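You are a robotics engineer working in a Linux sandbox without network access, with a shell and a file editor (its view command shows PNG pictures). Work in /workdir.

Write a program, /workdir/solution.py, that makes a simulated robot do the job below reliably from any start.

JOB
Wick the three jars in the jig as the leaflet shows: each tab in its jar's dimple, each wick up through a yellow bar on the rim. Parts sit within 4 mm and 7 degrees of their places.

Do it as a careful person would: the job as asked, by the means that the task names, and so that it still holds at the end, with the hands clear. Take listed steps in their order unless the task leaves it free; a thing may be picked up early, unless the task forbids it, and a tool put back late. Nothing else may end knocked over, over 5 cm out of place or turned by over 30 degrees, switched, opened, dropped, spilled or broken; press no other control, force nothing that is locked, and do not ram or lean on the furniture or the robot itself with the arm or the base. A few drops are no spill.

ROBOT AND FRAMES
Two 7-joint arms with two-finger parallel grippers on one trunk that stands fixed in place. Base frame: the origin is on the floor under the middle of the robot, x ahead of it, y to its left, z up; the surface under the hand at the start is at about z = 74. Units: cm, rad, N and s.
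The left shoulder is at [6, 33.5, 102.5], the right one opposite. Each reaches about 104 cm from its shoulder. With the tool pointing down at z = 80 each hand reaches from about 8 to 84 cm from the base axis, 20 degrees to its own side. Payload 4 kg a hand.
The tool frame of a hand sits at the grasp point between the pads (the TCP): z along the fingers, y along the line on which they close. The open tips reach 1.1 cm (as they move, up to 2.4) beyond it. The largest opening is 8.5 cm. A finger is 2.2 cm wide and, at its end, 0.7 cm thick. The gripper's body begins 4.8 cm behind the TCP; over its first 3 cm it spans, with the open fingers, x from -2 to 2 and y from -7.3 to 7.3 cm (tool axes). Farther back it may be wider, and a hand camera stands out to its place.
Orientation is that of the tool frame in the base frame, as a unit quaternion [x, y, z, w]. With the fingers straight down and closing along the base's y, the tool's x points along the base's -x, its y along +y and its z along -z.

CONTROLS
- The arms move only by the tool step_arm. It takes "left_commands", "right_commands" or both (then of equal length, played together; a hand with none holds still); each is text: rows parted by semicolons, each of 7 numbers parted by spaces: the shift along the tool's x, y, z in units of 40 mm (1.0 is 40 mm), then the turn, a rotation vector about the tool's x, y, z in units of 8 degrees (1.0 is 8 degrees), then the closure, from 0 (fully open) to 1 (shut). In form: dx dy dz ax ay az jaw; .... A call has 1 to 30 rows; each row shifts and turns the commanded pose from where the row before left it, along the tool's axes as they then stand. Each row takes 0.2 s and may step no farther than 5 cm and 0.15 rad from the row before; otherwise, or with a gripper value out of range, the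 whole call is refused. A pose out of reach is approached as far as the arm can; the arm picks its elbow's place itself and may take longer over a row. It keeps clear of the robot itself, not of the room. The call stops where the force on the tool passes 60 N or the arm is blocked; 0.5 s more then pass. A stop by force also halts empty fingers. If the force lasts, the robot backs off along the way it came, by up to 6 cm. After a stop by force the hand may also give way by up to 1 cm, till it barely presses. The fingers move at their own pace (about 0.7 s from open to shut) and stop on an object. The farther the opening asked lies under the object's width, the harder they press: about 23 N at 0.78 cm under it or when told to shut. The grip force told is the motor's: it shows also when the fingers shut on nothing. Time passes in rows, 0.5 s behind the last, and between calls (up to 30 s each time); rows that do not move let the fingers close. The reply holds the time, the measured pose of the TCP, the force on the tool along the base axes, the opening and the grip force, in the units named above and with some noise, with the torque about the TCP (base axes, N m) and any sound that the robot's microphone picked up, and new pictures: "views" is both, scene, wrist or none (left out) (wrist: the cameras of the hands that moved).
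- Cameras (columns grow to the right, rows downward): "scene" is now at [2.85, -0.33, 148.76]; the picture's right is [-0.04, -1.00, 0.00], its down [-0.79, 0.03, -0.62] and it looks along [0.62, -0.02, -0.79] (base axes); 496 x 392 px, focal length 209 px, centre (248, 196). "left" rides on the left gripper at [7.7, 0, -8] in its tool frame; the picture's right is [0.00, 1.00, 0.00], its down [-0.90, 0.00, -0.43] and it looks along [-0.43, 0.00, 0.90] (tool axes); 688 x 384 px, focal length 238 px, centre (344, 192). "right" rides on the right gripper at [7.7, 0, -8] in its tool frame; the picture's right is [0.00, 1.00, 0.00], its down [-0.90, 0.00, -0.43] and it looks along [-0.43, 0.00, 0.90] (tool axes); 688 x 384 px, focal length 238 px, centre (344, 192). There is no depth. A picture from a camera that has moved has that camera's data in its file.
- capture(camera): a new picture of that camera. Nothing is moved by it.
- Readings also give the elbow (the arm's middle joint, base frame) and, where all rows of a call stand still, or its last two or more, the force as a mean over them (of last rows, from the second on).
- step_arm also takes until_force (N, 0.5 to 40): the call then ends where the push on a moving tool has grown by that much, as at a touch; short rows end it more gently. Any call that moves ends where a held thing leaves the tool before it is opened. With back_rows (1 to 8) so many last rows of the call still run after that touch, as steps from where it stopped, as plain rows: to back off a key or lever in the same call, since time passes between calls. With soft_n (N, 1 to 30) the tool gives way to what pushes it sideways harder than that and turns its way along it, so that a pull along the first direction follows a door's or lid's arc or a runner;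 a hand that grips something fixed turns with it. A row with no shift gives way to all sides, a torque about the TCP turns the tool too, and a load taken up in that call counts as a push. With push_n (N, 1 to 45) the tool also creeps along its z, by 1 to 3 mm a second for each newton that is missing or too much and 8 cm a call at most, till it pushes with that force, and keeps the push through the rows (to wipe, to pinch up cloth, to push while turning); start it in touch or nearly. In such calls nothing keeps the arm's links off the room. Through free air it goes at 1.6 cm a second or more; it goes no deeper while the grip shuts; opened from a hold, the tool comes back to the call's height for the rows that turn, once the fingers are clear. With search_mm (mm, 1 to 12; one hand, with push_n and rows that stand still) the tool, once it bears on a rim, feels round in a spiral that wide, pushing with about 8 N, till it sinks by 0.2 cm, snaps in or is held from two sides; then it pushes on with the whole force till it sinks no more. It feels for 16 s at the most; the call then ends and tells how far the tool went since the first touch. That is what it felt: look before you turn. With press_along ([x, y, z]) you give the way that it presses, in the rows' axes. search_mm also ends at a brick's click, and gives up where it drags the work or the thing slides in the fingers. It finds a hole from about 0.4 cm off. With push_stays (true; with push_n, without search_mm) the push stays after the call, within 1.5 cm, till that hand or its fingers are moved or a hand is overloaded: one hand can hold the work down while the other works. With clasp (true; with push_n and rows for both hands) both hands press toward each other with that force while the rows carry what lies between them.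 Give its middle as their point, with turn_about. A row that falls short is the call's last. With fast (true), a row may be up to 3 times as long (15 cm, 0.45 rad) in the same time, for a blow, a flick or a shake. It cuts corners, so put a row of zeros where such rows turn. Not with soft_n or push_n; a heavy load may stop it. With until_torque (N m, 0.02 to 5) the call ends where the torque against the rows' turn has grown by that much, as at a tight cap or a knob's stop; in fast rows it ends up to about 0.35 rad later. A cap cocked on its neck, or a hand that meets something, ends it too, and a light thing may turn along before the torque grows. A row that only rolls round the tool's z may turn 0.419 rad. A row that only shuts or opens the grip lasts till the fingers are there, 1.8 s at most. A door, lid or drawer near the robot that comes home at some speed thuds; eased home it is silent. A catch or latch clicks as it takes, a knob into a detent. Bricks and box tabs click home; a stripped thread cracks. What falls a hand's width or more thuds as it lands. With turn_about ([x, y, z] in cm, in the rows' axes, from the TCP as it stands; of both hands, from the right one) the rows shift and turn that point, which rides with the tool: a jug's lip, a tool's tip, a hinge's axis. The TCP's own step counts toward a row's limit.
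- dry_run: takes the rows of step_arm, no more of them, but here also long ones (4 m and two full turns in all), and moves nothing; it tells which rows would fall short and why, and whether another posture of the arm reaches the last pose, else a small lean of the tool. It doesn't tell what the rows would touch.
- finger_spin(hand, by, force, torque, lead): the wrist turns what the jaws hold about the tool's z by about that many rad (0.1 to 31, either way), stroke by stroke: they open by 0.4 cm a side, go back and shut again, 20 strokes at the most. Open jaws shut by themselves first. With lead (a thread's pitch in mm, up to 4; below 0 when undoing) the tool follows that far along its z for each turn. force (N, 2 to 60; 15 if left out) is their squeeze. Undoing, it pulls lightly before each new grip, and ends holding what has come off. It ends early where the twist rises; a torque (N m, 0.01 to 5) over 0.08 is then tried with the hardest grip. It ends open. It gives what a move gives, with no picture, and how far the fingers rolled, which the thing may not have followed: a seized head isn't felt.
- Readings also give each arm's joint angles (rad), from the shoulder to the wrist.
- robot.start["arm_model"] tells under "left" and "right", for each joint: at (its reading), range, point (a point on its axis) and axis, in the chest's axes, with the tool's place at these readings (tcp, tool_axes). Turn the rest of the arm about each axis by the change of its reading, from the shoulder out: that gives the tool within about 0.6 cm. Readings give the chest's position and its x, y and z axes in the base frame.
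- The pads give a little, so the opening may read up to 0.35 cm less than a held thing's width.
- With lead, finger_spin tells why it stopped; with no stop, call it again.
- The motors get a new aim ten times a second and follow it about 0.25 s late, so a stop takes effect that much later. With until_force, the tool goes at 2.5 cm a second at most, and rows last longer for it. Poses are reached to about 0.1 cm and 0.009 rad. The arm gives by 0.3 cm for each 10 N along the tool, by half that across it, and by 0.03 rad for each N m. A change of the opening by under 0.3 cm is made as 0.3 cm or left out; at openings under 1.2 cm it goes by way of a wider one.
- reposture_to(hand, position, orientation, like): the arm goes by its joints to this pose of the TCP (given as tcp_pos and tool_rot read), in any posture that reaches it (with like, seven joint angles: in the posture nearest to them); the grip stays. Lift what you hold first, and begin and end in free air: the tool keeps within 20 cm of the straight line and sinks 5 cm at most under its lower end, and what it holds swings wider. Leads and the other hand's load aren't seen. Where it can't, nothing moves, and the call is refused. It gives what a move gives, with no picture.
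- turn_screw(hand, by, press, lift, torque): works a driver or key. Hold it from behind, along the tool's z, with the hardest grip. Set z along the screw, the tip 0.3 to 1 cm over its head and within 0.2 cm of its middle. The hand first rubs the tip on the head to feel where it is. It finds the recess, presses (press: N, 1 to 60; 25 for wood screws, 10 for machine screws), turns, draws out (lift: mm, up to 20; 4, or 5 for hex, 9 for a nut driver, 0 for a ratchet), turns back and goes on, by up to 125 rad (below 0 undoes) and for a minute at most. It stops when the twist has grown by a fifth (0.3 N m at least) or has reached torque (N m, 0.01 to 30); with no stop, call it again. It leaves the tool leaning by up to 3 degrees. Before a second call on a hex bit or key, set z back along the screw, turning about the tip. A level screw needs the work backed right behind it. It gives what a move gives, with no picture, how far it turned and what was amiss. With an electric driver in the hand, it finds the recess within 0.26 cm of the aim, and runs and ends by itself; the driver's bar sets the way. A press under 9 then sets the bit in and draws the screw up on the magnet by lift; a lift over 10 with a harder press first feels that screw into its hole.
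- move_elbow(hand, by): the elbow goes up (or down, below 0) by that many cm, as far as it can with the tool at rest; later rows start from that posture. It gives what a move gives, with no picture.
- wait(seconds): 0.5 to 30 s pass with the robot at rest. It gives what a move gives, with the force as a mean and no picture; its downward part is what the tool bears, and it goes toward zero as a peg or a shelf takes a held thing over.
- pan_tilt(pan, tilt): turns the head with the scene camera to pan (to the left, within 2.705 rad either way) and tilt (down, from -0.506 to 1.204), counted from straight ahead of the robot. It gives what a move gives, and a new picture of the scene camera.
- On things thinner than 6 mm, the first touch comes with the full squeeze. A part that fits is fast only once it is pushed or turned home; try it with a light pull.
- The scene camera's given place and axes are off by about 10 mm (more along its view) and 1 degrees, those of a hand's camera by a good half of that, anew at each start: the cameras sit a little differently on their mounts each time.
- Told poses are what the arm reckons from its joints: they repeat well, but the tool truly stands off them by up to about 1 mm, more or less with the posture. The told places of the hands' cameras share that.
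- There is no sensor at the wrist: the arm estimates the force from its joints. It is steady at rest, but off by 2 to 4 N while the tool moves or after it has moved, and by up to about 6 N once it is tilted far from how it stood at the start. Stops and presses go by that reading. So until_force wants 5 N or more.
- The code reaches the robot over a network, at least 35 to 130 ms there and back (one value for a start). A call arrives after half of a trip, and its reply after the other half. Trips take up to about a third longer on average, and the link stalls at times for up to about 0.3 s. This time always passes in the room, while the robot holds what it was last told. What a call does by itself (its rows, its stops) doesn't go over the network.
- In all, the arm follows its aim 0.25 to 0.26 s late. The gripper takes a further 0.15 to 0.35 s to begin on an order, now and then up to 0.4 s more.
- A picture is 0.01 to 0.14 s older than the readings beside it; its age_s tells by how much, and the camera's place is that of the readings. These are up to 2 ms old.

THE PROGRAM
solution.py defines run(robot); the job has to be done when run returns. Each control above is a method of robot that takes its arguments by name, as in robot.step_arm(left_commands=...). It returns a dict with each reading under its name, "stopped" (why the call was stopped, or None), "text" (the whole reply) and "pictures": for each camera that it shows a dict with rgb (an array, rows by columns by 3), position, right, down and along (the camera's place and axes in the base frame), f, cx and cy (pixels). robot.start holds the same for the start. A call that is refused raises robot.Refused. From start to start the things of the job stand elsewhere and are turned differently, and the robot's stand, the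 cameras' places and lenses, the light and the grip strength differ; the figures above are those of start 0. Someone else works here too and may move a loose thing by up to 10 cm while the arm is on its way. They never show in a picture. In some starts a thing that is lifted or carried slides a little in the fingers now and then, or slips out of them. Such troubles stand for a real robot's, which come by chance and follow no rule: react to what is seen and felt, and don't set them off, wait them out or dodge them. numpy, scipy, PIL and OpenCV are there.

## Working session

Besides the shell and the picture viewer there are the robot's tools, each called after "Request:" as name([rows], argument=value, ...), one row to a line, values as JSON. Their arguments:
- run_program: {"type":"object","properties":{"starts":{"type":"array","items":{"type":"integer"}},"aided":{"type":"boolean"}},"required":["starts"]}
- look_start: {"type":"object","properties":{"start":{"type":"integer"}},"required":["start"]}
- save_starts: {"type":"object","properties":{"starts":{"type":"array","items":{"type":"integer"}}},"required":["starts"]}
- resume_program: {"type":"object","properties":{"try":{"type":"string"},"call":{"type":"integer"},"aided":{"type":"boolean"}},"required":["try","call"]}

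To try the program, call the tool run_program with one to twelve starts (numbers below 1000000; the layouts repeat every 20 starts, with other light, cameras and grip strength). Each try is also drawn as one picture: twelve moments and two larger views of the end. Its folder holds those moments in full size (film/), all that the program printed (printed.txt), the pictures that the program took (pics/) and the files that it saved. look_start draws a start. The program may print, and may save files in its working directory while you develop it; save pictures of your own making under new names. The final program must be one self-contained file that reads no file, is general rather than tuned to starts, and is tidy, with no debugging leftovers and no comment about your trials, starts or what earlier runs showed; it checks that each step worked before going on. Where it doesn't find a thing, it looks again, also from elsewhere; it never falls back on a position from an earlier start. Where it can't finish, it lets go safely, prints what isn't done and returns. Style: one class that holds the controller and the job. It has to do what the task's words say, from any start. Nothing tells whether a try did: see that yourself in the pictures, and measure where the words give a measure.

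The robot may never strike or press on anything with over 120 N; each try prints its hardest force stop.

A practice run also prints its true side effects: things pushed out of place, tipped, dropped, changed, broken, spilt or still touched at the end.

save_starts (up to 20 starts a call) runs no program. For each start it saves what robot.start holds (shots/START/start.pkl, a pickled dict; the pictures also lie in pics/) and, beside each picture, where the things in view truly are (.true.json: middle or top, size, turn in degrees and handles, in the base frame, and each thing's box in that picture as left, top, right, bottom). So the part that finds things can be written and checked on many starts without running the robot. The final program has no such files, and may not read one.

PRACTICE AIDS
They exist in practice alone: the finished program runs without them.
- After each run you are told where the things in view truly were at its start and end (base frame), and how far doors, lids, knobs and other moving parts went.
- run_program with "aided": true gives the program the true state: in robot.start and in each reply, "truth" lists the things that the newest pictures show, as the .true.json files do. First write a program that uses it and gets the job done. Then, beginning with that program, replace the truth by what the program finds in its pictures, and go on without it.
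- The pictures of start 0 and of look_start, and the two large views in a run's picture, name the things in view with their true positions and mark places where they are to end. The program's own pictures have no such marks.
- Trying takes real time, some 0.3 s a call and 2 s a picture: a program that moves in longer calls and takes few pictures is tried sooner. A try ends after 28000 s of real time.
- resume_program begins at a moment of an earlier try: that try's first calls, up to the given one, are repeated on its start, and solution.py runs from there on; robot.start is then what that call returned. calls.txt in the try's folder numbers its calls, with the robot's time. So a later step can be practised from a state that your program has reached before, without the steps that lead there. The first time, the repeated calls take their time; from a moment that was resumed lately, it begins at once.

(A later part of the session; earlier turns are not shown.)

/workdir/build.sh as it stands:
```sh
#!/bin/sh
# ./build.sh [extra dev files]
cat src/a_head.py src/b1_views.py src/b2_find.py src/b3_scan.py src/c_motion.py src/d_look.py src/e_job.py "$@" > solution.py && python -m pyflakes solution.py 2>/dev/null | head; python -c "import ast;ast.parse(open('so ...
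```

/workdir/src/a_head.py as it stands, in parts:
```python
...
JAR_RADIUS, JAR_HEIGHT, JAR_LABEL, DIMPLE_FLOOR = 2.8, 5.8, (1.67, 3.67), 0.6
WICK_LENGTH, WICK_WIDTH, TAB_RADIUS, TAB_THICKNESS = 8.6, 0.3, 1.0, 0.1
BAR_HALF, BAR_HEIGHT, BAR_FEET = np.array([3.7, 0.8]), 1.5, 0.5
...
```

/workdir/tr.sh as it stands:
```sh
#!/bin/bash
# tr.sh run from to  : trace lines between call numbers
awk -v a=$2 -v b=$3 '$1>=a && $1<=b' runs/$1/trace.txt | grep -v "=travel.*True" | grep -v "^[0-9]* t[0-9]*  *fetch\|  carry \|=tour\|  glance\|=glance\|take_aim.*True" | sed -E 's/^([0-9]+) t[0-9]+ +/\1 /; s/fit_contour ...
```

Request:
run_program(starts=[146,155], aided=true)

```text
start 146: the program ran to its end; ended at 1153 s after 621 calls; force stops 0; side effects: none; picture: runs/028_start146/film.png
truly, at the start (base frame, cm): jar jig middle [57.8, 3.6, 75.3], turned 38.0 degrees; candle jar middle [53.6, 27.0, 77.3], turned -90.0 degrees; tabbed wick middle [63.3, -20.0, 78.7], turned -90.0 degrees; centring bar middle [54.6, -19.1, 75.1], turned 5.0 degrees; candle jar middle [50.7, 36.4, 77.3], turned -109.0 degrees; tabbed wick middle [63.3, -27.0, 78.7], turned -90.0 degrees; centring bar middle [53.8, -27.0, 75.1], turned 3.0 degrees; candle jar middle [62.8, 32.5, 77.3], turned -90.0 degrees; tabbed wick middle [63.3, -34.0, 78.7], turned -90.0 degrees; centring bar middle [53.8, -33.5, 75.1], turned 7.0 degrees; jar tray middle [57.8, 33.0, 74.6], turned -90.0 degrees; wick tray middle [57.8, -27.0, 74.6], turned -90.0 degrees; wicking leaflet middle [85.1, 1.6, 87.3], turned -95.0 degrees
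truly, at the end (base frame, cm): jar jig middle [57.8, 3.6, 75.3], turned 38.0 degrees; candle jar middle [51.2, -1.7, 78.1], turned -142.0 degrees; tabbed wick middle [51.1, -1.7, 80.1], turned 37.0 degrees; centring bar middle [64.3, 8.8, 81.3], turned -52.0 degrees; candle jar middle [64.5, 8.9, 78.1], turned -160.0 degrees; centring bar middle [57.7, 3.5, 81.3], turned -51.0 degrees; candle jar middle [57.8, 3.6, 78.1], turned -142.0 degrees; centring bar middle [51.0, -1.8, 81.3], turned -51.0 degrees; wick tray middle [57.8, -27.0, 74.6], turned -90.0 degrees; jar tray middle [57.8, 33.0, 74.6], turned -90.0 degrees
178 t280 DROP wick [63.06 -2.45 89.12] 30
181 t284 GAP 0.0
239 t388 DROP wick [59.11 -11.90 86.94] 30
242 t392 GAP 0.0
259 t436 SEEN wick [72.11 -2.12 75.83] t88 true [72.2, -2.1, 75.9] 78
292 t487 shifting wick[67.91 -1.23 75.71]t88y-12 plan(w0.1 A78 l15 B-135 l15 to[41 -8 74]
300 t502 GAP 0.0
300 t502 =fetch False
322 t549 shifting wick[68.06 -0.91 74.75]t75y-17 plan(w0.1 A-107 l-5 B45 l-5 to[41 -8 74]
330 t571 GAP 0.19
357 t634 righting wick[44.08 -11.03 75.14]t97y-45 plan(w0.3 A135 l-42 B159 l55 to[41 -12 74]
406 t746 DROP wick [49.82 -3.65 92.05] 30
409 t749 put_down
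433 t812 righting wick[45.36 -4.54 75.18]t97y31 plan(w0.3 A-149 l-32 B-141 l65 to[37 -32 74]
448 t843 shifting wick[44.63 -4.93 75.18]t97y31 plan(w0.1 A-59 l15 B-135 l15 to[41 -8 74]
454 t858 =fetch False
463 t872 REFUSED reposture_to it found no way there; nothing moved
463 t872 =travel R False
472 t895 righting wick[45.28 -4.56 75.08]t96y32 plan(w0.3 A-148 l-31 B-141 l65 to[37 -32 74]

start 155: the program ran to its end; ended at 1063 s after 591 calls; force stops 0; side effects: none; picture: runs/028_start155/film.png
truly, at the start (base frame, cm): jar jig middle [56.5, -4.3, 75.3], turned -13.0 degrees; candle jar middle [44.6, 27.8, 76.9], turned 104.0 degrees; tabbed wick middle [63.2, -20.6, 78.7], turned -92.0 degrees; centring bar middle [53.7, -17.9, 75.1], turned -163.0 degrees; candle jar middle [54.6, 36.9, 77.3], turned -169.0 degrees; tabbed wick middle [62.9, -27.6, 78.7], turned -92.0 degrees; centring bar middle [50.2, -24.9, 75.1], turned -38.0 degrees; candle jar middle [63.5, 29.3, 77.3], turned -87.0 degrees; tabbed wick middle [62.7, -34.5, 78.7], turned -92.0 degrees; centring bar middle [53.3, -33.8, 75.1], turned 5.0 degrees; wick tray middle [57.4, -27.4, 74.6], turned -92.0 degrees; jar tray middle [58.5, 29.6, 74.6], turned -87.0 degrees
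truly, at the end (base frame, cm): jar jig middle [56.5, -4.3, 75.3], turned -13.0 degrees; candle jar middle [48.3, -2.4, 78.1], turned 31.0 degrees; tabbed wick middle [56.6, -4.2, 80.1], turned -93.0 degrees; centring bar middle [48.4, -2.4, 81.3], turned -103.0 degrees; candle jar middle [56.5, -4.2, 78.1], turned 118.0 degrees; tabbed wick middle [48.3, -2.4, 80.1], turned -58.0 degrees; centring bar middle [56.7, -4.3, 81.3], turned -103.0 degrees; candle jar middle [64.8, -6.2, 78.1], turned -130.0 degrees; tabbed wick middle [64.9, -6.1, 80.1], turned -153.0 degrees; centring bar middle [64.9, -6.2, 81.3], turned 77.0 degrees; wick tray middle [57.4, -27.4, 74.6], turned -92.0 degrees; jar tray middle [58.5, 29.6, 74.6], turned -87.0 degrees
185 t283 DROP wick [54.79 -14.30 87.50] 30
188 t286 GAP 0.0
253 t404 DROP wick [56.95 -7.64 92.09] 23
256 t408 GAP 0.0
282 t470 =fetch False
313 t528 DROP wick [57.42 -12.76 89.19] 23
316 t531 GAP 0.0
333 t580 SEEN wick [60.46 -10.99 76.35] t62 true [60.3, -10.1, 76.8] 63
345 t610 SEEN wick [60.48 -11.12 76.33] t52 true [60.3, -10.1, 76.8] 63
366 t660 =fetch False
390 t716 SEEN wick [60.53 -11.30 76.33] t58 true [60.3, -10.1, 76.8] 63
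440 t808 righting wick[61.12 -14.91 74.07]t58y99 plan(w0.3 A-98 l9 B-13 l-45 to[37 -24 74]
```

```bash
cd /workdir && python ok.py '028_*'; sed -i 's/TAB_THICKNESS = 8.6, 0.3, 1.0, 0.1/TAB_THICKNESS = 8.6, 0.3, 1.0, 0.2/' src/a_head.py; ./tr.sh 028_start155 318 441 200 | grep -v "travel\|=fc\|tour\|_is_seated.*True\|bring\|hangs_true\|take_aim\|inspect\|False$" | cut -c1-190 | head -60
```

```text
028_start146 jar xy0.12 z0.0 t0 | wick xy0.10 z0.0 t1 | bar xy0.20 z0.0 t0 y1 | 
028_start155 jar xy0.10 z0.0 t0 | wick xy0.16 z0.0 t1 | bar xy0.20 z0.0 t0 y0 | 
318 search right wick [59.88 -14.06 88.49]
333 scan wick #5 [59.88 -14.06 74.00]
333 =find_upright ([48.13 -2.40 76.00] 0.44) ([60.49 -8.97 76.60] 0.41) ([61.31 -14.51 74.00] 0.36) ([56.91 -15.49 74.40] 0.35) ([47.22 -4.43 76.60] 0.31)
333 =find_fallen_wicks ([61.13 -14.73 74.32] <t61.9y100.1> 0.71) ([67.56 -33.47 74.60] <t88.3y89.3> 0.56) ([57.45 -15.39 72.40] <t6.8y92.3> 0.39) ([54.72 -17.14 80.54] <t165.4y37.3> 0.37) ([
333 !SEEN wick [60.46 -10.99 76.35] t62 true [60.3, -10.1, 76.8] 63
333 =note wick wick[61.13 -14.73 74.32]t62y100
345 scan wick #5 [66.00 -12.00 74.00]
345 =find_upright ([48.22 -2.43 76.00] 0.45) ([60.53 -8.97 76.60] 0.43) ([79.84 -13.25 74.00] 0.33) ([66.20 -15.82 74.40] 0.31) ([61.03 -14.60 74.00] 0.30)
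345 =find_fallen_wicks ([60.99 -14.47 73.68] <t51.9y98.7> 0.61) ([60.54 -8.91 85.23] <t175.4y57.0> 0.38) ([59.39 -15.10 75.35] <t93.0y0.1> 0.34) ([77.15 -13.65 81.33] <t148.8y173.0> 0.30) ([
345 !SEEN wick [60.48 -11.12 76.33] t52 true [60.3, -10.1, 76.8] 63
345 =note wick wick[60.99 -14.47 73.68]t52y99
357 scan wick #5 [44.00 -12.00 74.00]
357 =find_upright ([60.47 -8.96 76.60] 0.60) ([48.22 -2.47 76.00] 0.56) ([56.83 -17.14 74.40] 0.35) ([52.69 -27.10 74.40] 0.32) ([47.37 -24.29 74.40] 0.30)
357 =note wick wick[60.47 -8.96 76.60]t0y0
364 tackle wick slot0
364 =plan_seating right wick[60.99 -14.47 73.68]t52y99 slot0 None
364 =plan_seating right wick[60.47 -8.96 76.60]t0y0 slot0 plan(w0.3 A-30 l25 B-13 l25 to[56.50 -4.23 75.80] c0.6/1.0)
366 search right wick [60.47 -8.96 80.90]
378 scan wick #5 [60.47 -8.96 74.00]
378 =find_upright ([48.16 -2.41 76.00] 0.51) ([60.49 -8.98 76.60] 0.47) ([66.47 -15.60 74.40] 0.28) ([78.20 -2.77 74.00] 0.26) ([67.84 -17.34 74.40] 0.26)
378 =find_fallen_wicks ([61.01 -14.04 74.68] <t61.0y100.0> 0.60) ([48.14 -2.45 75.87] <t0.5y65.2> 0.52) ([60.53 -9.01 76.92] <t0.5y115.7> 0.49) ([60.79 -14.65 73.26] <t9.5y109.4> 0.37) ([55.
378 =note wick wick[61.01 -14.04 74.68]t61y100
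390 scan wick #5 [66.00 -12.00 74.00]
390 =find_upright ([48.19 -2.47 76.00] 0.47) ([60.50 -9.00 76.60] 0.44) ([79.83 -13.23 74.00] 0.32) ([61.00 -14.58 74.00] 0.32) ([66.20 -15.80 74.40] 0.31)
390 =find_fallen_wicks ([61.12 -14.91 74.07] <t58.3y99.2> 0.60) ([47.96 -2.33 77.69] <t3.4y-31.9> 0.44) ([60.42 -10.46 73.09] <t8.0y107.8> 0.32) ([79.99 -5.42 76.17] <t22.4y-151.4> 0.31) ([6
390 !SEEN wick [60.53 -11.30 76.33] t58 true [60.3, -10.1, 76.8] 63
390 =note wick wick[61.12 -14.91 74.07]t58y99
402 scan wick #5 [44.00 -12.00 74.00]
402 =find_upright ([60.56 -8.97 76.60] 0.61) ([48.25 -2.45 76.00] 0.56) ([56.90 -17.17 74.40] 0.36) ([52.69 -27.16 74.40] 0.32) ([47.43 -20.80 74.40] 0.28)
402 =note wick wick[60.56 -8.97 76.60]t0y0
409 tackle wick slot0
409 =plan_seating right wick[61.12 -14.91 74.07]t58y99 slot0 None
409 =plan_seating right wick[60.56 -8.97 76.60]t0y0 slot0 plan(w0.3 A0 l25 B-13 l25 to[56.47 -4.22 75.80] c0.2/0.8)
417 gap 0.27
417 =fetch True
421 lower_into slot0
426 =touch_down 0.05
426 =lower_into True
433 =carry True
433 =tackle True
433 tackle wick slot1
433 =plan_seating right wick[61.12 -14.91 74.07]t58y99 slot1 None
433 =plan_shifting right wick[61.12 -14.91 74.07]t58y99 None
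433 =plan_nudging right wick[61.12 -14.91 74.07]t58y99 None
440 tackle wick slot1
440 =plan_seating right wick[61.12 -14.91 74.07]t58y99 slot1 None
440 !=plan_righting right wick[61.12 -14.91 74.07]t58y99 plan(w0.3 A-98 l9 B-13 l-45 to[37.00 -24.00 74.00] c4.7/6.5)
```

```bash
cd /workdir && ./build.sh && awk 'length>110{print FILENAME":"FNR": "length}' solution.py; grep -n "open(\|pickle\|truth\|print(" solution.py; md5sum solution.py; cp solution.py old/final_a.py
```

```text
1750 solution.py
1718:                print(f"The things on the {hand} were not found.")
1741:                print(f"Not done: the {kind} at the {name} pocket.")
1749:        print("The job was cut short:", repr(error))
181e22fd47c7971bf957d3f52ba80c04  solution.py
```

Request:
run_program(starts=[200,201,202,203,204,205,206,207,208,209])

```text
start 200: the program ran to its end; ended at 577 s after 355 calls; force stops 0; side effects: none; picture: runs/029_start200/film.png
truly, at the start (base frame, cm): jar jig middle [64.1, 0.6, 75.3], turned 162.0 degrees; candle jar middle [59.8, 25.3, 77.3], turned 175.0 degrees; tabbed wick middle [68.3, -25.0, 78.7], turned -90.0 degrees; centring bar middle [45.2, -25.6, 74.7], turned -111.0 degrees; candle jar middle [59.9, 34.3, 77.3], turned -96.0 degrees; tabbed wick middle [68.3, -32.0, 78.7], turned -90.0 degrees; centring bar middle [58.8, -32.0, 75.1], turned 3.0 degrees; candle jar middle [67.7, 27.5, 77.3], turned -96.0 degrees; tabbed wick middle [68.3, -39.0, 78.7], turned -90.0 degrees; centring bar middle [58.8, -38.5, 75.1], turned 7.0 degrees; jar tray middle [62.8, 28.5, 74.6], turned -96.0 degrees; wick tray middle [62.8, -32.0, 74.6], turned -90.0 degrees; wicking leaflet middle [89.8, -2.0, 87.3], turned -90.0 degrees
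truly, at the end (base frame, cm): jar jig middle [64.1, 0.6, 75.3], turned 162.0 degrees; candle jar middle [64.1, 0.5, 78.1], turned 127.0 degrees; centring bar middle [55.7, 3.2, 81.3], turned -108.0 degrees; candle jar middle [55.9, 3.2, 78.1], turned -144.0 degrees; centring bar middle [64.1, 0.4, 81.3], turned 72.0 degrees; candle jar middle [72.2, -2.1, 78.1], turned -143.0 degrees; centring bar middle [72.3, -2.2, 81.3], turned 72.0 degrees; wick tray middle [62.8, -32.0, 74.6], turned -90.0 degrees; jar tray middle [62.8, 28.5, 74.6], turned -96.0 degrees

start 201: the program ran to its end; ended at 689 s after 433 calls; force stops 0; side effects: none; picture: runs/029_start201/film.png
truly, at the start (base frame, cm): jar jig middle [62.2, -9.3, 75.3], turned -36.0 degrees; candle jar middle [59.5, 17.1, 77.3], turned -94.0 degrees; tabbed wick middle [68.3, -30.0, 78.7], turned -90.0 degrees; centring bar middle [46.9, -28.1, 74.7], turned 67.0 degrees; candle jar middle [57.9, 25.5, 77.3], turned -50.0 degrees; tabbed wick middle [68.3, -37.0, 78.7], turned -90.0 degrees; centring bar middle [58.8, -37.0, 75.1], turned 3.0 degrees; candle jar middle [69.0, 22.0, 77.3], turned -94.0 degrees; tabbed wick middle [68.3, -44.0, 78.7], turned -90.0 degrees; centring bar middle [58.8, -43.5, 75.1], turned 7.0 degrees; wick tray middle [62.8, -37.0, 74.6], turned -90.0 degrees; jar tray middle [64.1, 22.8, 74.6], turned -94.0 degrees; wicking leaflet middle [90.7, -7.4, 87.3], turned -89.0 degrees
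truly, at the end (base frame, cm): jar jig middle [62.2, -9.3, 75.3], turned -36.0 degrees; candle jar middle [69.2, -14.2, 78.1], turned 176.0 degrees; centring bar middle [55.4, -4.2, 81.3], turned 54.0 degrees; candle jar middle [55.3, -4.2, 78.1], turned -142.0 degrees; tabbed wick middle [55.3, -4.2, 80.1], turned -66.0 degrees; centring bar middle [62.2, -9.3, 81.3], turned 54.0 degrees; candle jar middle [62.2, -9.3, 78.1], turned -130.0 degrees; centring bar middle [69.1, -14.1, 81.3], turned 54.0 degrees; wick tray middle [62.8, -37.0, 74.6], turned -90.0 degrees; jar tray middle [64.1, 22.8, 74.6], turned -94.0 degrees

start 202: the program ran to its end; ended at 573 s after 358 calls; force stops 0; side effects: none; picture: runs/029_start202/film.png
truly, at the start (base frame, cm): jar jig middle [65.0, 0.8, 75.3], turned 37.0 degrees; candle jar middle [41.7, 23.9, 76.9], turned -15.0 degrees; tabbed wick middle [68.3, -25.0, 78.7], turned -90.0 degrees; centring bar middle [60.0, -22.1, 75.1], turned 1.0 degrees; candle jar middle [62.6, 36.3, 77.3], turned 146.0 degrees; tabbed wick middle [68.3, -32.0, 78.7], turned -90.0 degrees; centring bar middle [58.8, -32.0, 75.1], turned 3.0 degrees; candle jar middle [67.8, 27.5, 77.3], turned -90.0 degrees; tabbed wick middle [68.3, -39.0, 78.7], turned -90.0 degrees; centring bar middle [47.8, -32.7, 74.7], turned -91.0 degrees; wick tray middle [62.8, -32.0, 74.6], turned -90.0 degrees; jar tray middle [62.8, 28.0, 74.6], turned -90.0 degrees
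truly, at the end (base frame, cm): jar jig middle [65.0, 0.8, 75.3], turned 37.0 degrees; candle jar middle [58.3, -4.3, 78.1], turned -64.0 degrees; tabbed wick middle [71.9, 6.0, 80.1], turned -53.0 degrees; centring bar middle [71.9, 6.0, 81.3], turned 127.0 degrees; candle jar middle [71.8, 6.0, 78.1], turned 93.0 degrees; centring bar middle [65.2, 0.8, 81.3], turned -53.0 degrees; candle jar middle [65.1, 0.7, 78.1], turned -112.0 degrees; tabbed wick middle [58.3, -4.3, 80.1], turned -53.0 degrees; centring bar middle [58.2, -4.3, 81.3], turned -52.0 degrees; wick tray middle [62.8, -32.0, 74.6], turned -90.0 degrees; jar tray middle [62.8, 28.0, 74.6], turned -90.0 degrees

start 203: the program ran to its end; ended at 610 s after 365 calls; force stops 0; side effects: none; picture: runs/029_start203/film.png
truly, at the start (base frame, cm): jar jig middle [63.7, 2.8, 75.3], turned -131.0 degrees; candle jar middle [58.7, 26.9, 77.3], turned -99.0 degrees; tabbed wick middle [68.7, -19.8, 78.7], turned -94.0 degrees; centring bar middle [59.2, -19.7, 75.1], turned -9.0 degrees; candle jar middle [57.8, 41.8, 77.3], turned -159.0 degrees; tabbed wick middle [68.3, -26.8, 78.7], turned -94.0 degrees; centring bar middle [58.8, -26.1, 75.1], turned -1.0 degrees; candle jar middle [68.7, 30.9, 77.3], turned -99.0 degrees; tabbed wick middle [67.8, -33.7, 78.7], turned -94.0 degrees; centring bar middle [57.5, -33.5, 75.1], turned 45.0 degrees; jar tray middle [63.8, 32.2, 74.6], turned -99.0 degrees; wick tray middle [62.8, -26.4, 74.6], turned -94.0 degrees; wicking leaflet middle [90.1, 1.8, 87.3], turned -96.0 degrees
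truly, at the end (base frame, cm): jar jig middle [63.7, 2.8, 75.3], turned -131.0 degrees; candle jar middle [58.1, -3.6, 78.1], turned -111.0 degrees; tabbed wick middle [69.4, 9.1, 80.1], turned -46.0 degrees; centring bar middle [69.4, 9.2, 81.3], turned -41.0 degrees; candle jar middle [69.4, 9.2, 78.1], turned 129.0 degrees; centring bar middle [63.7, 2.9, 81.3], turned -41.0 degrees; candle jar middle [63.7, 2.9, 78.1], turned -141.0 degrees; tabbed wick middle [58.1, -3.6, 80.1], turned -47.0 degrees; centring bar middle [58.2, -3.5, 81.3], turned 139.0 degrees; wick tray middle [62.8, -26.4, 74.6], turned -94.0 degrees; jar tray middle [63.8, 32.2, 74.6], turned -99.0 degrees

start 204: the program ran to its end; ended at 497 s after 323 calls; force stops 0; side effects: none; picture: runs/029_start204/film.png
truly, at the start (base frame, cm): jar jig middle [54.8, 11.4, 75.3], turned 8.0 degrees; candle jar middle [54.2, 26.6, 77.3], turned -86.0 degrees; tabbed wick middle [63.3, -20.0, 78.7], turned -90.0 degrees; centring bar middle [53.8, -20.5, 75.1], turned -5.0 degrees; candle jar middle [50.4, 37.3, 77.3], turned 140.0 degrees; tabbed wick middle [63.3, -27.0, 78.7], turned -90.0 degrees; centring bar middle [51.6, -26.5, 75.1], turned 151.0 degrees; candle jar middle [63.1, 32.7, 77.3], turned -86.0 degrees; tabbed wick middle [63.3, -34.0, 78.7], turned -90.0 degrees; centring bar middle [53.8, -33.5, 75.1], turned 7.0 degrees; wick tray middle [57.8, -27.0, 74.6], turned -90.0 degrees; jar tray middle [58.0, 32.9, 74.6], turned -86.0 degrees
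truly, at the end (base frame, cm): jar jig middle [54.8, 11.4, 75.3], turned 8.0 degrees; candle jar middle [46.5, 10.2, 78.1], turned -108.0 degrees; tabbed wick middle [46.5, 10.2, 80.1], turned -52.0 degrees; centring bar middle [46.5, 10.2, 81.3], turned 98.0 degrees; candle jar middle [63.2, 12.7, 78.1], turned 88.0 degrees; tabbed wick middle [63.2, 12.6, 80.1], turned -52.0 degrees; centring bar middle [63.1, 12.6, 81.3], turned -82.0 degrees; candle jar middle [54.8, 11.5, 78.1], turned -108.0 degrees; tabbed wick middle [54.8, 11.4, 80.1], turned -22.0 degrees; centring bar middle [54.8, 11.5, 81.3], turned 99.0 degrees; wick tray middle [57.8, -27.0, 74.6], turned -90.0 degrees; jar tray middle [58.0, 32.9, 74.6], turned -86.0 degrees

start 205: the program ran to its end; ended at 1270 s after 622 calls; force stops 0; side effects: none; picture: runs/029_start205/film.png
truly, at the start (base frame, cm): jar jig middle [59.0, 4.3, 75.3], turned -177.0 degrees; candle jar middle [52.0, 31.8, 76.9], turned 149.0 degrees; tabbed wick middle [73.3, -20.0, 78.7], turned -90.0 degrees; centring bar middle [62.1, -17.5, 75.1], turned 153.0 degrees; candle jar middle [64.8, 29.8, 77.3], turned 77.0 degrees; tabbed wick middle [73.3, -27.0, 78.7], turned -90.0 degrees; centring bar middle [63.8, -27.0, 75.1], turned 3.0 degrees; candle jar middle [74.1, 30.1, 77.3], turned -89.0 degrees; tabbed wick middle [73.3, -34.0, 78.7], turned -90.0 degrees; centring bar middle [53.9, -27.3, 74.7], turned -132.0 degrees; wick tray middle [67.8, -27.0, 74.6], turned -90.0 degrees
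truly, at the end (base frame, cm): jar jig middle [59.0, 4.3, 75.3], turned -177.0 degrees; candle jar middle [50.5, 3.9, 78.1], turned 92.0 degrees; tabbed wick middle [50.4, 3.9, 80.1], turned -73.0 degrees; centring bar middle [50.3, 3.9, 81.3], turned -87.0 degrees; candle jar middle [59.0, 4.4, 78.1], turned 50.0 degrees; centring bar middle [59.0, 4.4, 81.3], turned 93.0 degrees; candle jar middle [66.9, 4.6, 78.7], turned 41.0 degrees; centring bar middle [53.9, -27.3, 74.7], turned -132.0 degrees; wick tray middle [67.8, -27.0, 74.6], turned -90.0 degrees; jar tray middle [69.1, 30.5, 74.6], turned -89.0 degrees
Not done: the jar at the far pocket.
Not done: the wick at the far pocket.
Not done: the bar at the far pocket.

start 206: the program ran to its end; ended at 505 s after 331 calls; force stops 0; side effects: none; picture: runs/029_start206/film.png
truly, at the start (base frame, cm): jar jig middle [57.8, 3.6, 75.3], turned 38.0 degrees; candle jar middle [53.6, 27.0, 77.3], turned -90.0 degrees; tabbed wick middle [63.3, -20.0, 78.7], turned -90.0 degrees; centring bar middle [54.6, -19.1, 75.1], turned 5.0 degrees; candle jar middle [50.7, 36.4, 77.3], turned -109.0 degrees; tabbed wick middle [63.3, -27.0, 78.7], turned -90.0 degrees; centring bar middle [53.8, -27.0, 75.1], turned 3.0 degrees; candle jar middle [62.8, 32.5, 77.3], turned -90.0 degrees; tabbed wick middle [63.3, -34.0, 78.7], turned -90.0 degrees; centring bar middle [53.8, -33.5, 75.1], turned 7.0 degrees; jar tray middle [57.8, 33.0, 74.6], turned -90.0 degrees; wick tray middle [57.8, -27.0, 74.6], turned -90.0 degrees; wicking leaflet middle [85.1, 1.6, 87.3], turned -95.0 degrees
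truly, at the end (base frame, cm): jar jig middle [57.8, 3.6, 75.3], turned 38.0 degrees; candle jar middle [51.2, -1.7, 78.1], turned -141.0 degrees; centring bar middle [64.6, 8.9, 81.3], turned -52.0 degrees; candle jar middle [64.5, 8.9, 78.1], turned -161.0 degrees; tabbed wick middle [57.8, 3.7, 80.1], turned -53.0 degrees; centring bar middle [57.9, 3.7, 81.3], turned -51.0 degrees; candle jar middle [57.8, 3.7, 78.1], turned -143.0 degrees; tabbed wick middle [51.2, -1.7, 80.1], turned -51.0 degrees; centring bar middle [51.2, -1.7, 81.3], turned -51.0 degrees; wick tray middle [57.8, -27.0, 74.6], turned -90.0 degrees; jar tray middle [57.8, 33.0, 74.6], turned -90.0 degrees

start 207: the program ran to its end; ended at 506 s after 329 calls; force stops 0; side effects: none; picture: runs/029_start207/film.png
truly, at the start (base frame, cm): jar jig middle [57.3, 11.8, 75.3], turned -15.0 degrees; candle jar middle [59.7, 32.9, 77.3], turned 64.0 degrees; tabbed wick middle [69.8, -15.9, 78.7], turned -97.0 degrees; centring bar middle [57.9, -15.7, 75.1], turned -132.0 degrees; candle jar middle [60.0, 42.4, 77.3], turned 63.0 degrees; tabbed wick middle [69.0, -22.8, 78.7], turned -97.0 degrees; centring bar middle [58.8, -23.9, 75.1], turned -21.0 degrees; candle jar middle [71.4, 34.4, 77.3], turned -88.0 degrees; tabbed wick middle [68.1, -29.8, 78.7], turned -97.0 degrees; centring bar middle [58.8, -28.1, 75.1], turned 0.0 degrees; wick tray middle [63.5, -22.2, 74.6], turned -97.0 degrees; jar tray middle [66.4, 34.7, 74.6], turned -88.0 degrees
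truly, at the end (base frame, cm): jar jig middle [57.3, 11.8, 75.3], turned -15.0 degrees; candle jar middle [65.5, 9.7, 78.1], turned 20.0 degrees; tabbed wick middle [57.2, 11.9, 80.1], turned -52.0 degrees; centring bar middle [49.1, 13.9, 81.3], turned -105.0 degrees; candle jar middle [57.3, 11.9, 78.1], turned 19.0 degrees; tabbed wick middle [49.1, 14.0, 80.1], turned -53.0 degrees; centring bar middle [57.1, 12.0, 81.3], turned 76.0 degrees; candle jar middle [49.2, 14.0, 78.1], turned -133.0 degrees; tabbed wick middle [65.4, 9.7, 80.1], turned -53.0 degrees; centring bar middle [65.4, 9.7, 81.3], turned 75.0 degrees; wick tray middle [63.5, -22.2, 74.6], turned -97.0 degrees; jar tray middle [66.4, 34.7, 74.6], turned -88.0 degrees

start 208: the program ran to its end; ended at 678 s after 400 calls; force stops 0; side effects: none; picture: runs/029_start208/film.png
truly, at the start (base frame, cm): jar jig middle [53.9, 9.5, 75.3], turned -157.0 degrees; candle jar middle [57.3, 32.9, 77.3], turned -65.0 degrees; tabbed wick middle [68.3, -15.0, 78.7], turned -90.0 degrees; centring bar middle [59.0, -18.6, 75.1], turned 43.0 degrees; candle jar middle [59.4, 44.2, 77.3], turned -18.0 degrees; tabbed wick middle [68.3, -22.0, 78.7], turned -90.0 degrees; centring bar middle [49.1, -25.0, 74.8], turned -91.0 degrees; candle jar middle [69.9, 38.1, 77.3], turned -93.0 degrees; tabbed wick middle [68.3, -29.0, 78.7], turned -90.0 degrees; centring bar middle [58.8, -28.5, 75.1], turned 7.0 degrees; wick tray middle [62.8, -22.0, 74.6], turned -90.0 degrees; jar tray middle [64.9, 38.8, 74.6], turned -93.0 degrees
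truly, at the end (base frame, cm): jar jig middle [53.9, 9.5, 75.3], turned -157.0 degrees; candle jar middle [46.1, 6.2, 78.1], turned -102.0 degrees; tabbed wick middle [61.7, 12.9, 80.1], turned -36.0 degrees; centring bar middle [61.7, 12.8, 81.3], turned 113.0 degrees; candle jar middle [61.7, 12.9, 78.1], turned -54.0 degrees; tabbed wick middle [53.9, 9.6, 80.1], turned -37.0 degrees; centring bar middle [46.1, 6.3, 81.3], turned -66.0 degrees; candle jar middle [53.9, 9.6, 78.1], turned -129.0 degrees; tabbed wick middle [46.1, 6.3, 80.1], turned -36.0 degrees; centring bar middle [54.0, 9.6, 81.3], turned 113.0 degrees; wick tray middle [62.8, -22.0, 74.6], turned -90.0 degrees; jar tray middle [64.9, 38.8, 74.6], turned -93.0 degrees

start 209: the program ran to its end; ended at 548 s after 350 calls; force stops 0; side effects: none; picture: runs/029_start209/film.png
truly, at the start (base frame, cm): jar jig middle [61.0, 0.4, 75.3], turned 9.0 degrees; candle jar middle [57.6, 32.5, 77.3], turned -31.0 degrees; tabbed wick middle [68.3, -15.0, 78.7], turned -90.0 degrees; centring bar middle [57.6, -17.0, 75.1], turned 5.0 degrees; candle jar middle [60.8, 42.2, 77.3], turned -157.0 degrees; tabbed wick middle [68.3, -22.0, 78.7], turned -90.0 degrees; centring bar middle [58.8, -22.0, 75.1], turned 3.0 degrees; candle jar middle [68.3, 31.2, 77.3], turned -107.0 degrees; tabbed wick middle [68.3, -29.0, 78.7], turned -90.0 degrees; centring bar middle [47.1, -22.9, 74.7], turned -55.0 degrees; wick tray middle [62.8, -22.0, 74.6], turned -90.0 degrees; jar tray middle [63.7, 33.1, 74.6], turned -107.0 degrees; wicking leaflet middle [90.4, 9.6, 87.3], turned -90.0 degrees
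truly, at the end (base frame, cm): jar jig middle [61.0, 0.4, 75.3], turned 9.0 degrees; candle jar middle [52.6, -0.9, 78.1], turned -85.0 degrees; tabbed wick middle [69.5, 1.7, 80.1], turned -62.0 degrees; centring bar middle [69.4, 1.6, 81.3], turned -81.0 degrees; candle jar middle [69.4, 1.7, 78.1], turned 152.0 degrees; tabbed wick middle [60.9, 0.4, 80.1], turned -51.0 degrees; centring bar middle [61.0, 0.3, 81.3], turned 99.0 degrees; candle jar middle [61.0, 0.4, 78.1], turned -157.0 degrees; tabbed wick middle [52.6, -0.9, 80.1], turned -67.0 degrees; centring bar middle [52.6, -0.9, 81.3], turned -81.0 degrees; wick tray middle [62.8, -22.0, 74.6], turned -90.0 degrees; jar tray middle [63.7, 33.1, 74.6], turned -107.0 degrees
```

```bash
cd /workdir; ls runs/029_start205 runs/029_start205/pics | head -20; ls runs/029_start205/pics | wc -l; cat dev.py | head -30; sed -n 36,110p runs/029_start205/calls.txt | tr '\n' ';'
```

```text
runs/029_start205:
calls.txt
film
film.png
pics
printed.txt
solution.py

runs/029_start205/pics:
000_left.json
000_left.png
000_right.json
000_right.png
000_scene.json
000_scene.png
006_right.json
006_right.png
009_right.json
009_right.png
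012_right.json
472
import json,numpy as np,cv2,glob
from PIL import Image
def load(f):
    d=json.load(open(f.replace('.png','.json')))
    p={k:(np.array(v) if isinstance(v,list) else v) for k,v in d.items()}
    p['rgb']=np.array(Image.open(f).convert('RGB')); return p
def pics(run,hand): return sorted(glob.glob(f'runs/{run}/pics/*_{hand}.png'),key=lambda f:int(f.split('/')[-1].split('_')[0]))
import pickle
def dataset(run):
    """[(tag, hand, picture, reading)]"""
    log=pickle.load(open(f'runs/{run}/log.pkl','rb')); files={c:pics(run,c) for c in('left','right','scene')}; out=[]
    for r in log:
        for c in r['pics']:
            f=files[c].pop(0); p=load(f); p['file']=f
            assert np.allclose(p['position'],r['pics'][c]['position'],atol=.02),f
            out.append((r['tag'],c,p,r))
    return out
36 96.3 s reposture_to;37 97.3 s step_arm;38 99.4 s reposture_to;39 100.3 s step_arm;40 103.2 s reposture_to;41 104.2 s step_arm;42 105.4 s step_arm;43 106.5 s step_arm;44 107.6 s step_arm;45 110.0 s step_arm;46 111.0 s step_arm;47 111.7 s step_arm;48 113.7 s step_arm;49 115.0 s step_arm;50 116.0 s step_arm;51 117.0 s step_arm;52 118.0 s step_arm;53 119.0 s step_arm;54 120.0 s step_arm;55 121.0 s step_arm;56 122.0 s step_arm;57 123.0 s step_arm;58 123.9 s step_arm;59 125.1 s step_arm;60 125.9 s step_arm;61 126.8 s step_arm;62 127.9 s step_arm;63 128.9 s step_arm;64 129.9 s step_arm;65 130.9 s step_arm;66 131.9 s step_arm;67 132.9 s step_arm;68 133.7 s step_arm;69 134.7 s step_arm;70 135.5 s step_arm;71 137.9 s step_arm;72 139.0 s step_arm;73 140.4 s step_arm;74 141.6 s step_arm;75 142.8 s step_arm;76 143.7 s step_arm;77 145.1 s step_arm;78 146.1 s step_arm;79 149.7 s reposture_to;80 150.7 s step_arm;81 151.9 s step_arm;82 152.9 s step_arm;83 153.8 s step_arm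;84 156.2 s step_arm;85 157.2 s step_arm;86 158.0 s step_arm;87 159.9 s step_arm;88 161.2 s step_arm;89 162.4 s step_arm;90 163.4 s step_arm;91 164.4 s step_arm;92 165.5 s step_arm;93 166.5 s step_arm;94 167.5 s step_arm;95 168.5 s step_arm;96 169.6 s step_arm;97 170.3 s step_arm;98 171.3 s step_arm;99 172.3 s step_arm;100 173.3 s step_arm;101 174.3 s step_arm;102 175.3 s step_arm;103 176.3 s step_arm;104 177.3 s step_arm;105 178.1 s step_arm;106 179.1 s step_arm;107 179.9 s step_arm;108 182.1 s step_arm;109 183.3 s step_arm;110 184.7 s step_arm;
```

View /workdir/runs/029_start205/film.png

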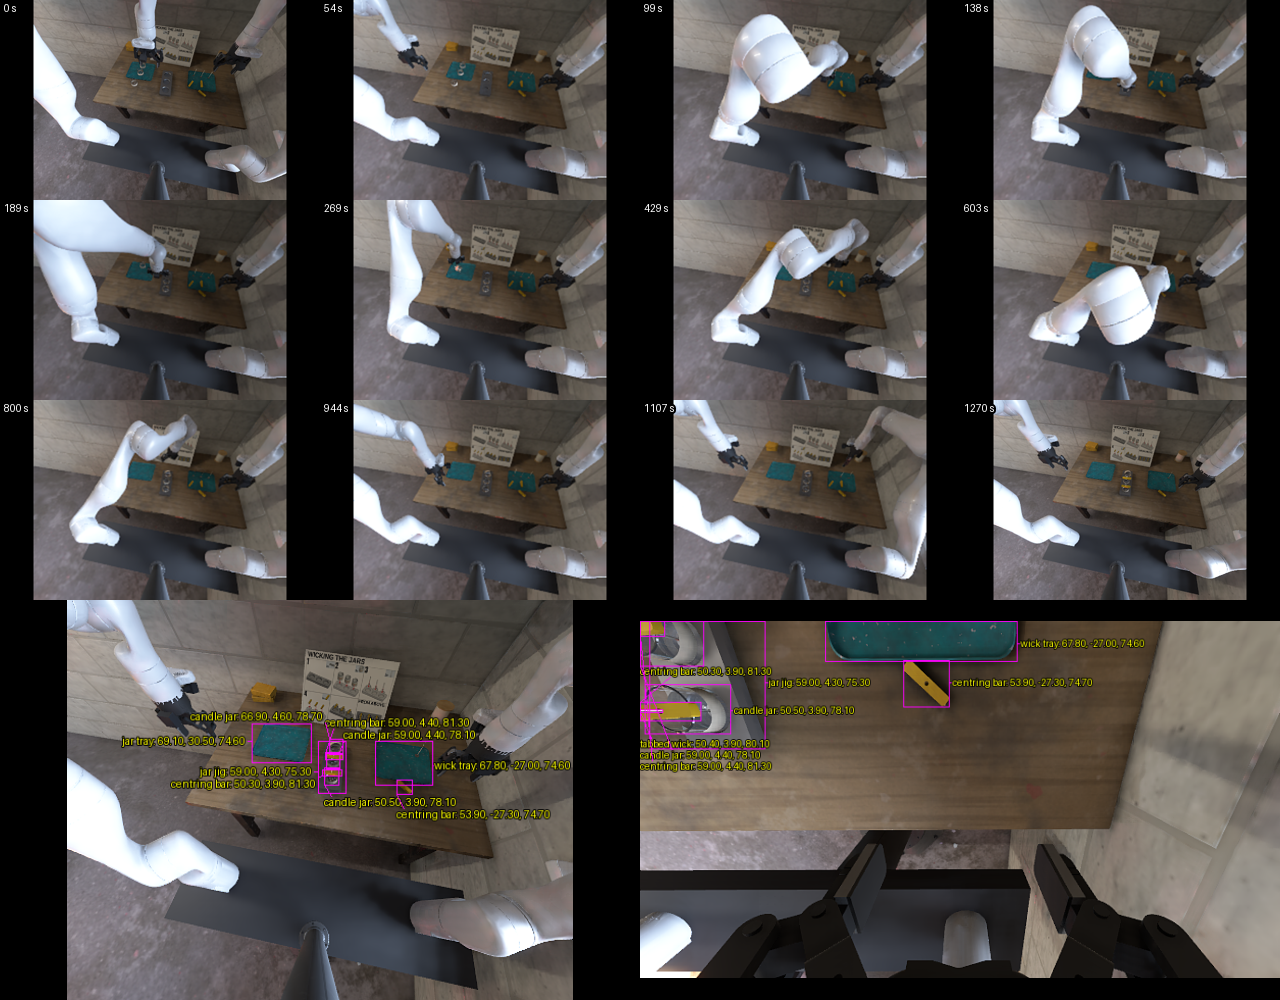

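```bash
cd /workdir; cat runs/029_start205/printed.txt; sed -n 100,185p runs/029_start205/calls.txt | cut -c1-200
```

```text
Not done: the jar at the far pocket.
Not done: the wick at the far pocket.
Not done: the bar at the far pocket.
100 173.3 s step_arm
101 174.3 s step_arm
102 175.3 s step_arm
103 176.3 s step_arm
104 177.3 s step_arm
105 178.1 s step_arm
106 179.1 s step_arm
107 179.9 s step_arm
108 182.1 s step_arm
109 183.3 s step_arm
110 184.7 s step_arm
111 185.8 s step_arm
112 187.8 s step_arm
113 189.5 s step_arm
114 190.9 s step_arm
115 191.8 s step_arm
116 195.2 s reposture_to
117 196.2 s step_arm
118 197.4 s step_arm
119 198.5 s step_arm
120 199.5 s step_arm
121 201.9 s step_arm
122 202.8 s step_arm
123 203.6 s step_arm
124 205.5 s step_arm
125 206.9 s step_arm
126 207.8 s step_arm
127 209.0 s step_arm
128 210.0 s step_arm
129 211.0 s step_arm
130 212.5 s step_arm
131 213.5 s step_arm
132 214.7 s step_arm
133 215.8 s step_arm
134 216.6 s step_arm
135 219.3 s reposture_to
136 220.3 s step_arm
137 225.2 s reposture_to
138 226.2 s step_arm
139 227.9 s reposture_to
140 228.8 s step_arm
141 235.5 s reposture_to
142 236.4 s step_arm
143 237.3 s step_arm
144 247.0 s reposture_to
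145 248.0 s step_arm
146 249.4 s step_arm
147 255.4 s reposture_to
148 256.4 s step_arm
149 258.8 s reposture_to
150 259.8 s step_arm
151 261.9 s reposture_to
152 262.9 s step_arm
153 266.1 s reposture_to
154 267.1 s step_arm
155 268.2 s step_arm
156 269.2 s step_arm
157 270.2 s step_arm
158 271.4 s step_arm
159 272.6 s step_arm
160 274.7 s reposture_to
161 275.7 s step_arm
162 278.1 s reposture_to
163 279.1 s step_arm
164 281.3 s reposture_to
165 282.3 s step_arm
166 285.6 s reposture_to
167 286.5 s step_arm
168 287.5 s step_arm
169 288.7 s step_arm
170 289.7 s step_arm
171 292.1 s step_arm
172 293.1 s step_arm
173 293.9 s step_arm
174 295.2 s step_arm
175 296.6 s step_arm
176 297.6 s step_arm
177 298.6 s step_arm
178 299.6 s step_arm
179 300.6 s step_arm
180 301.6 s step_arm
181 302.8 s step_arm
182 303.8 s step_arm
183 304.8 s step_arm
184 305.8 s step_arm
185 306.8 s step_arm
```

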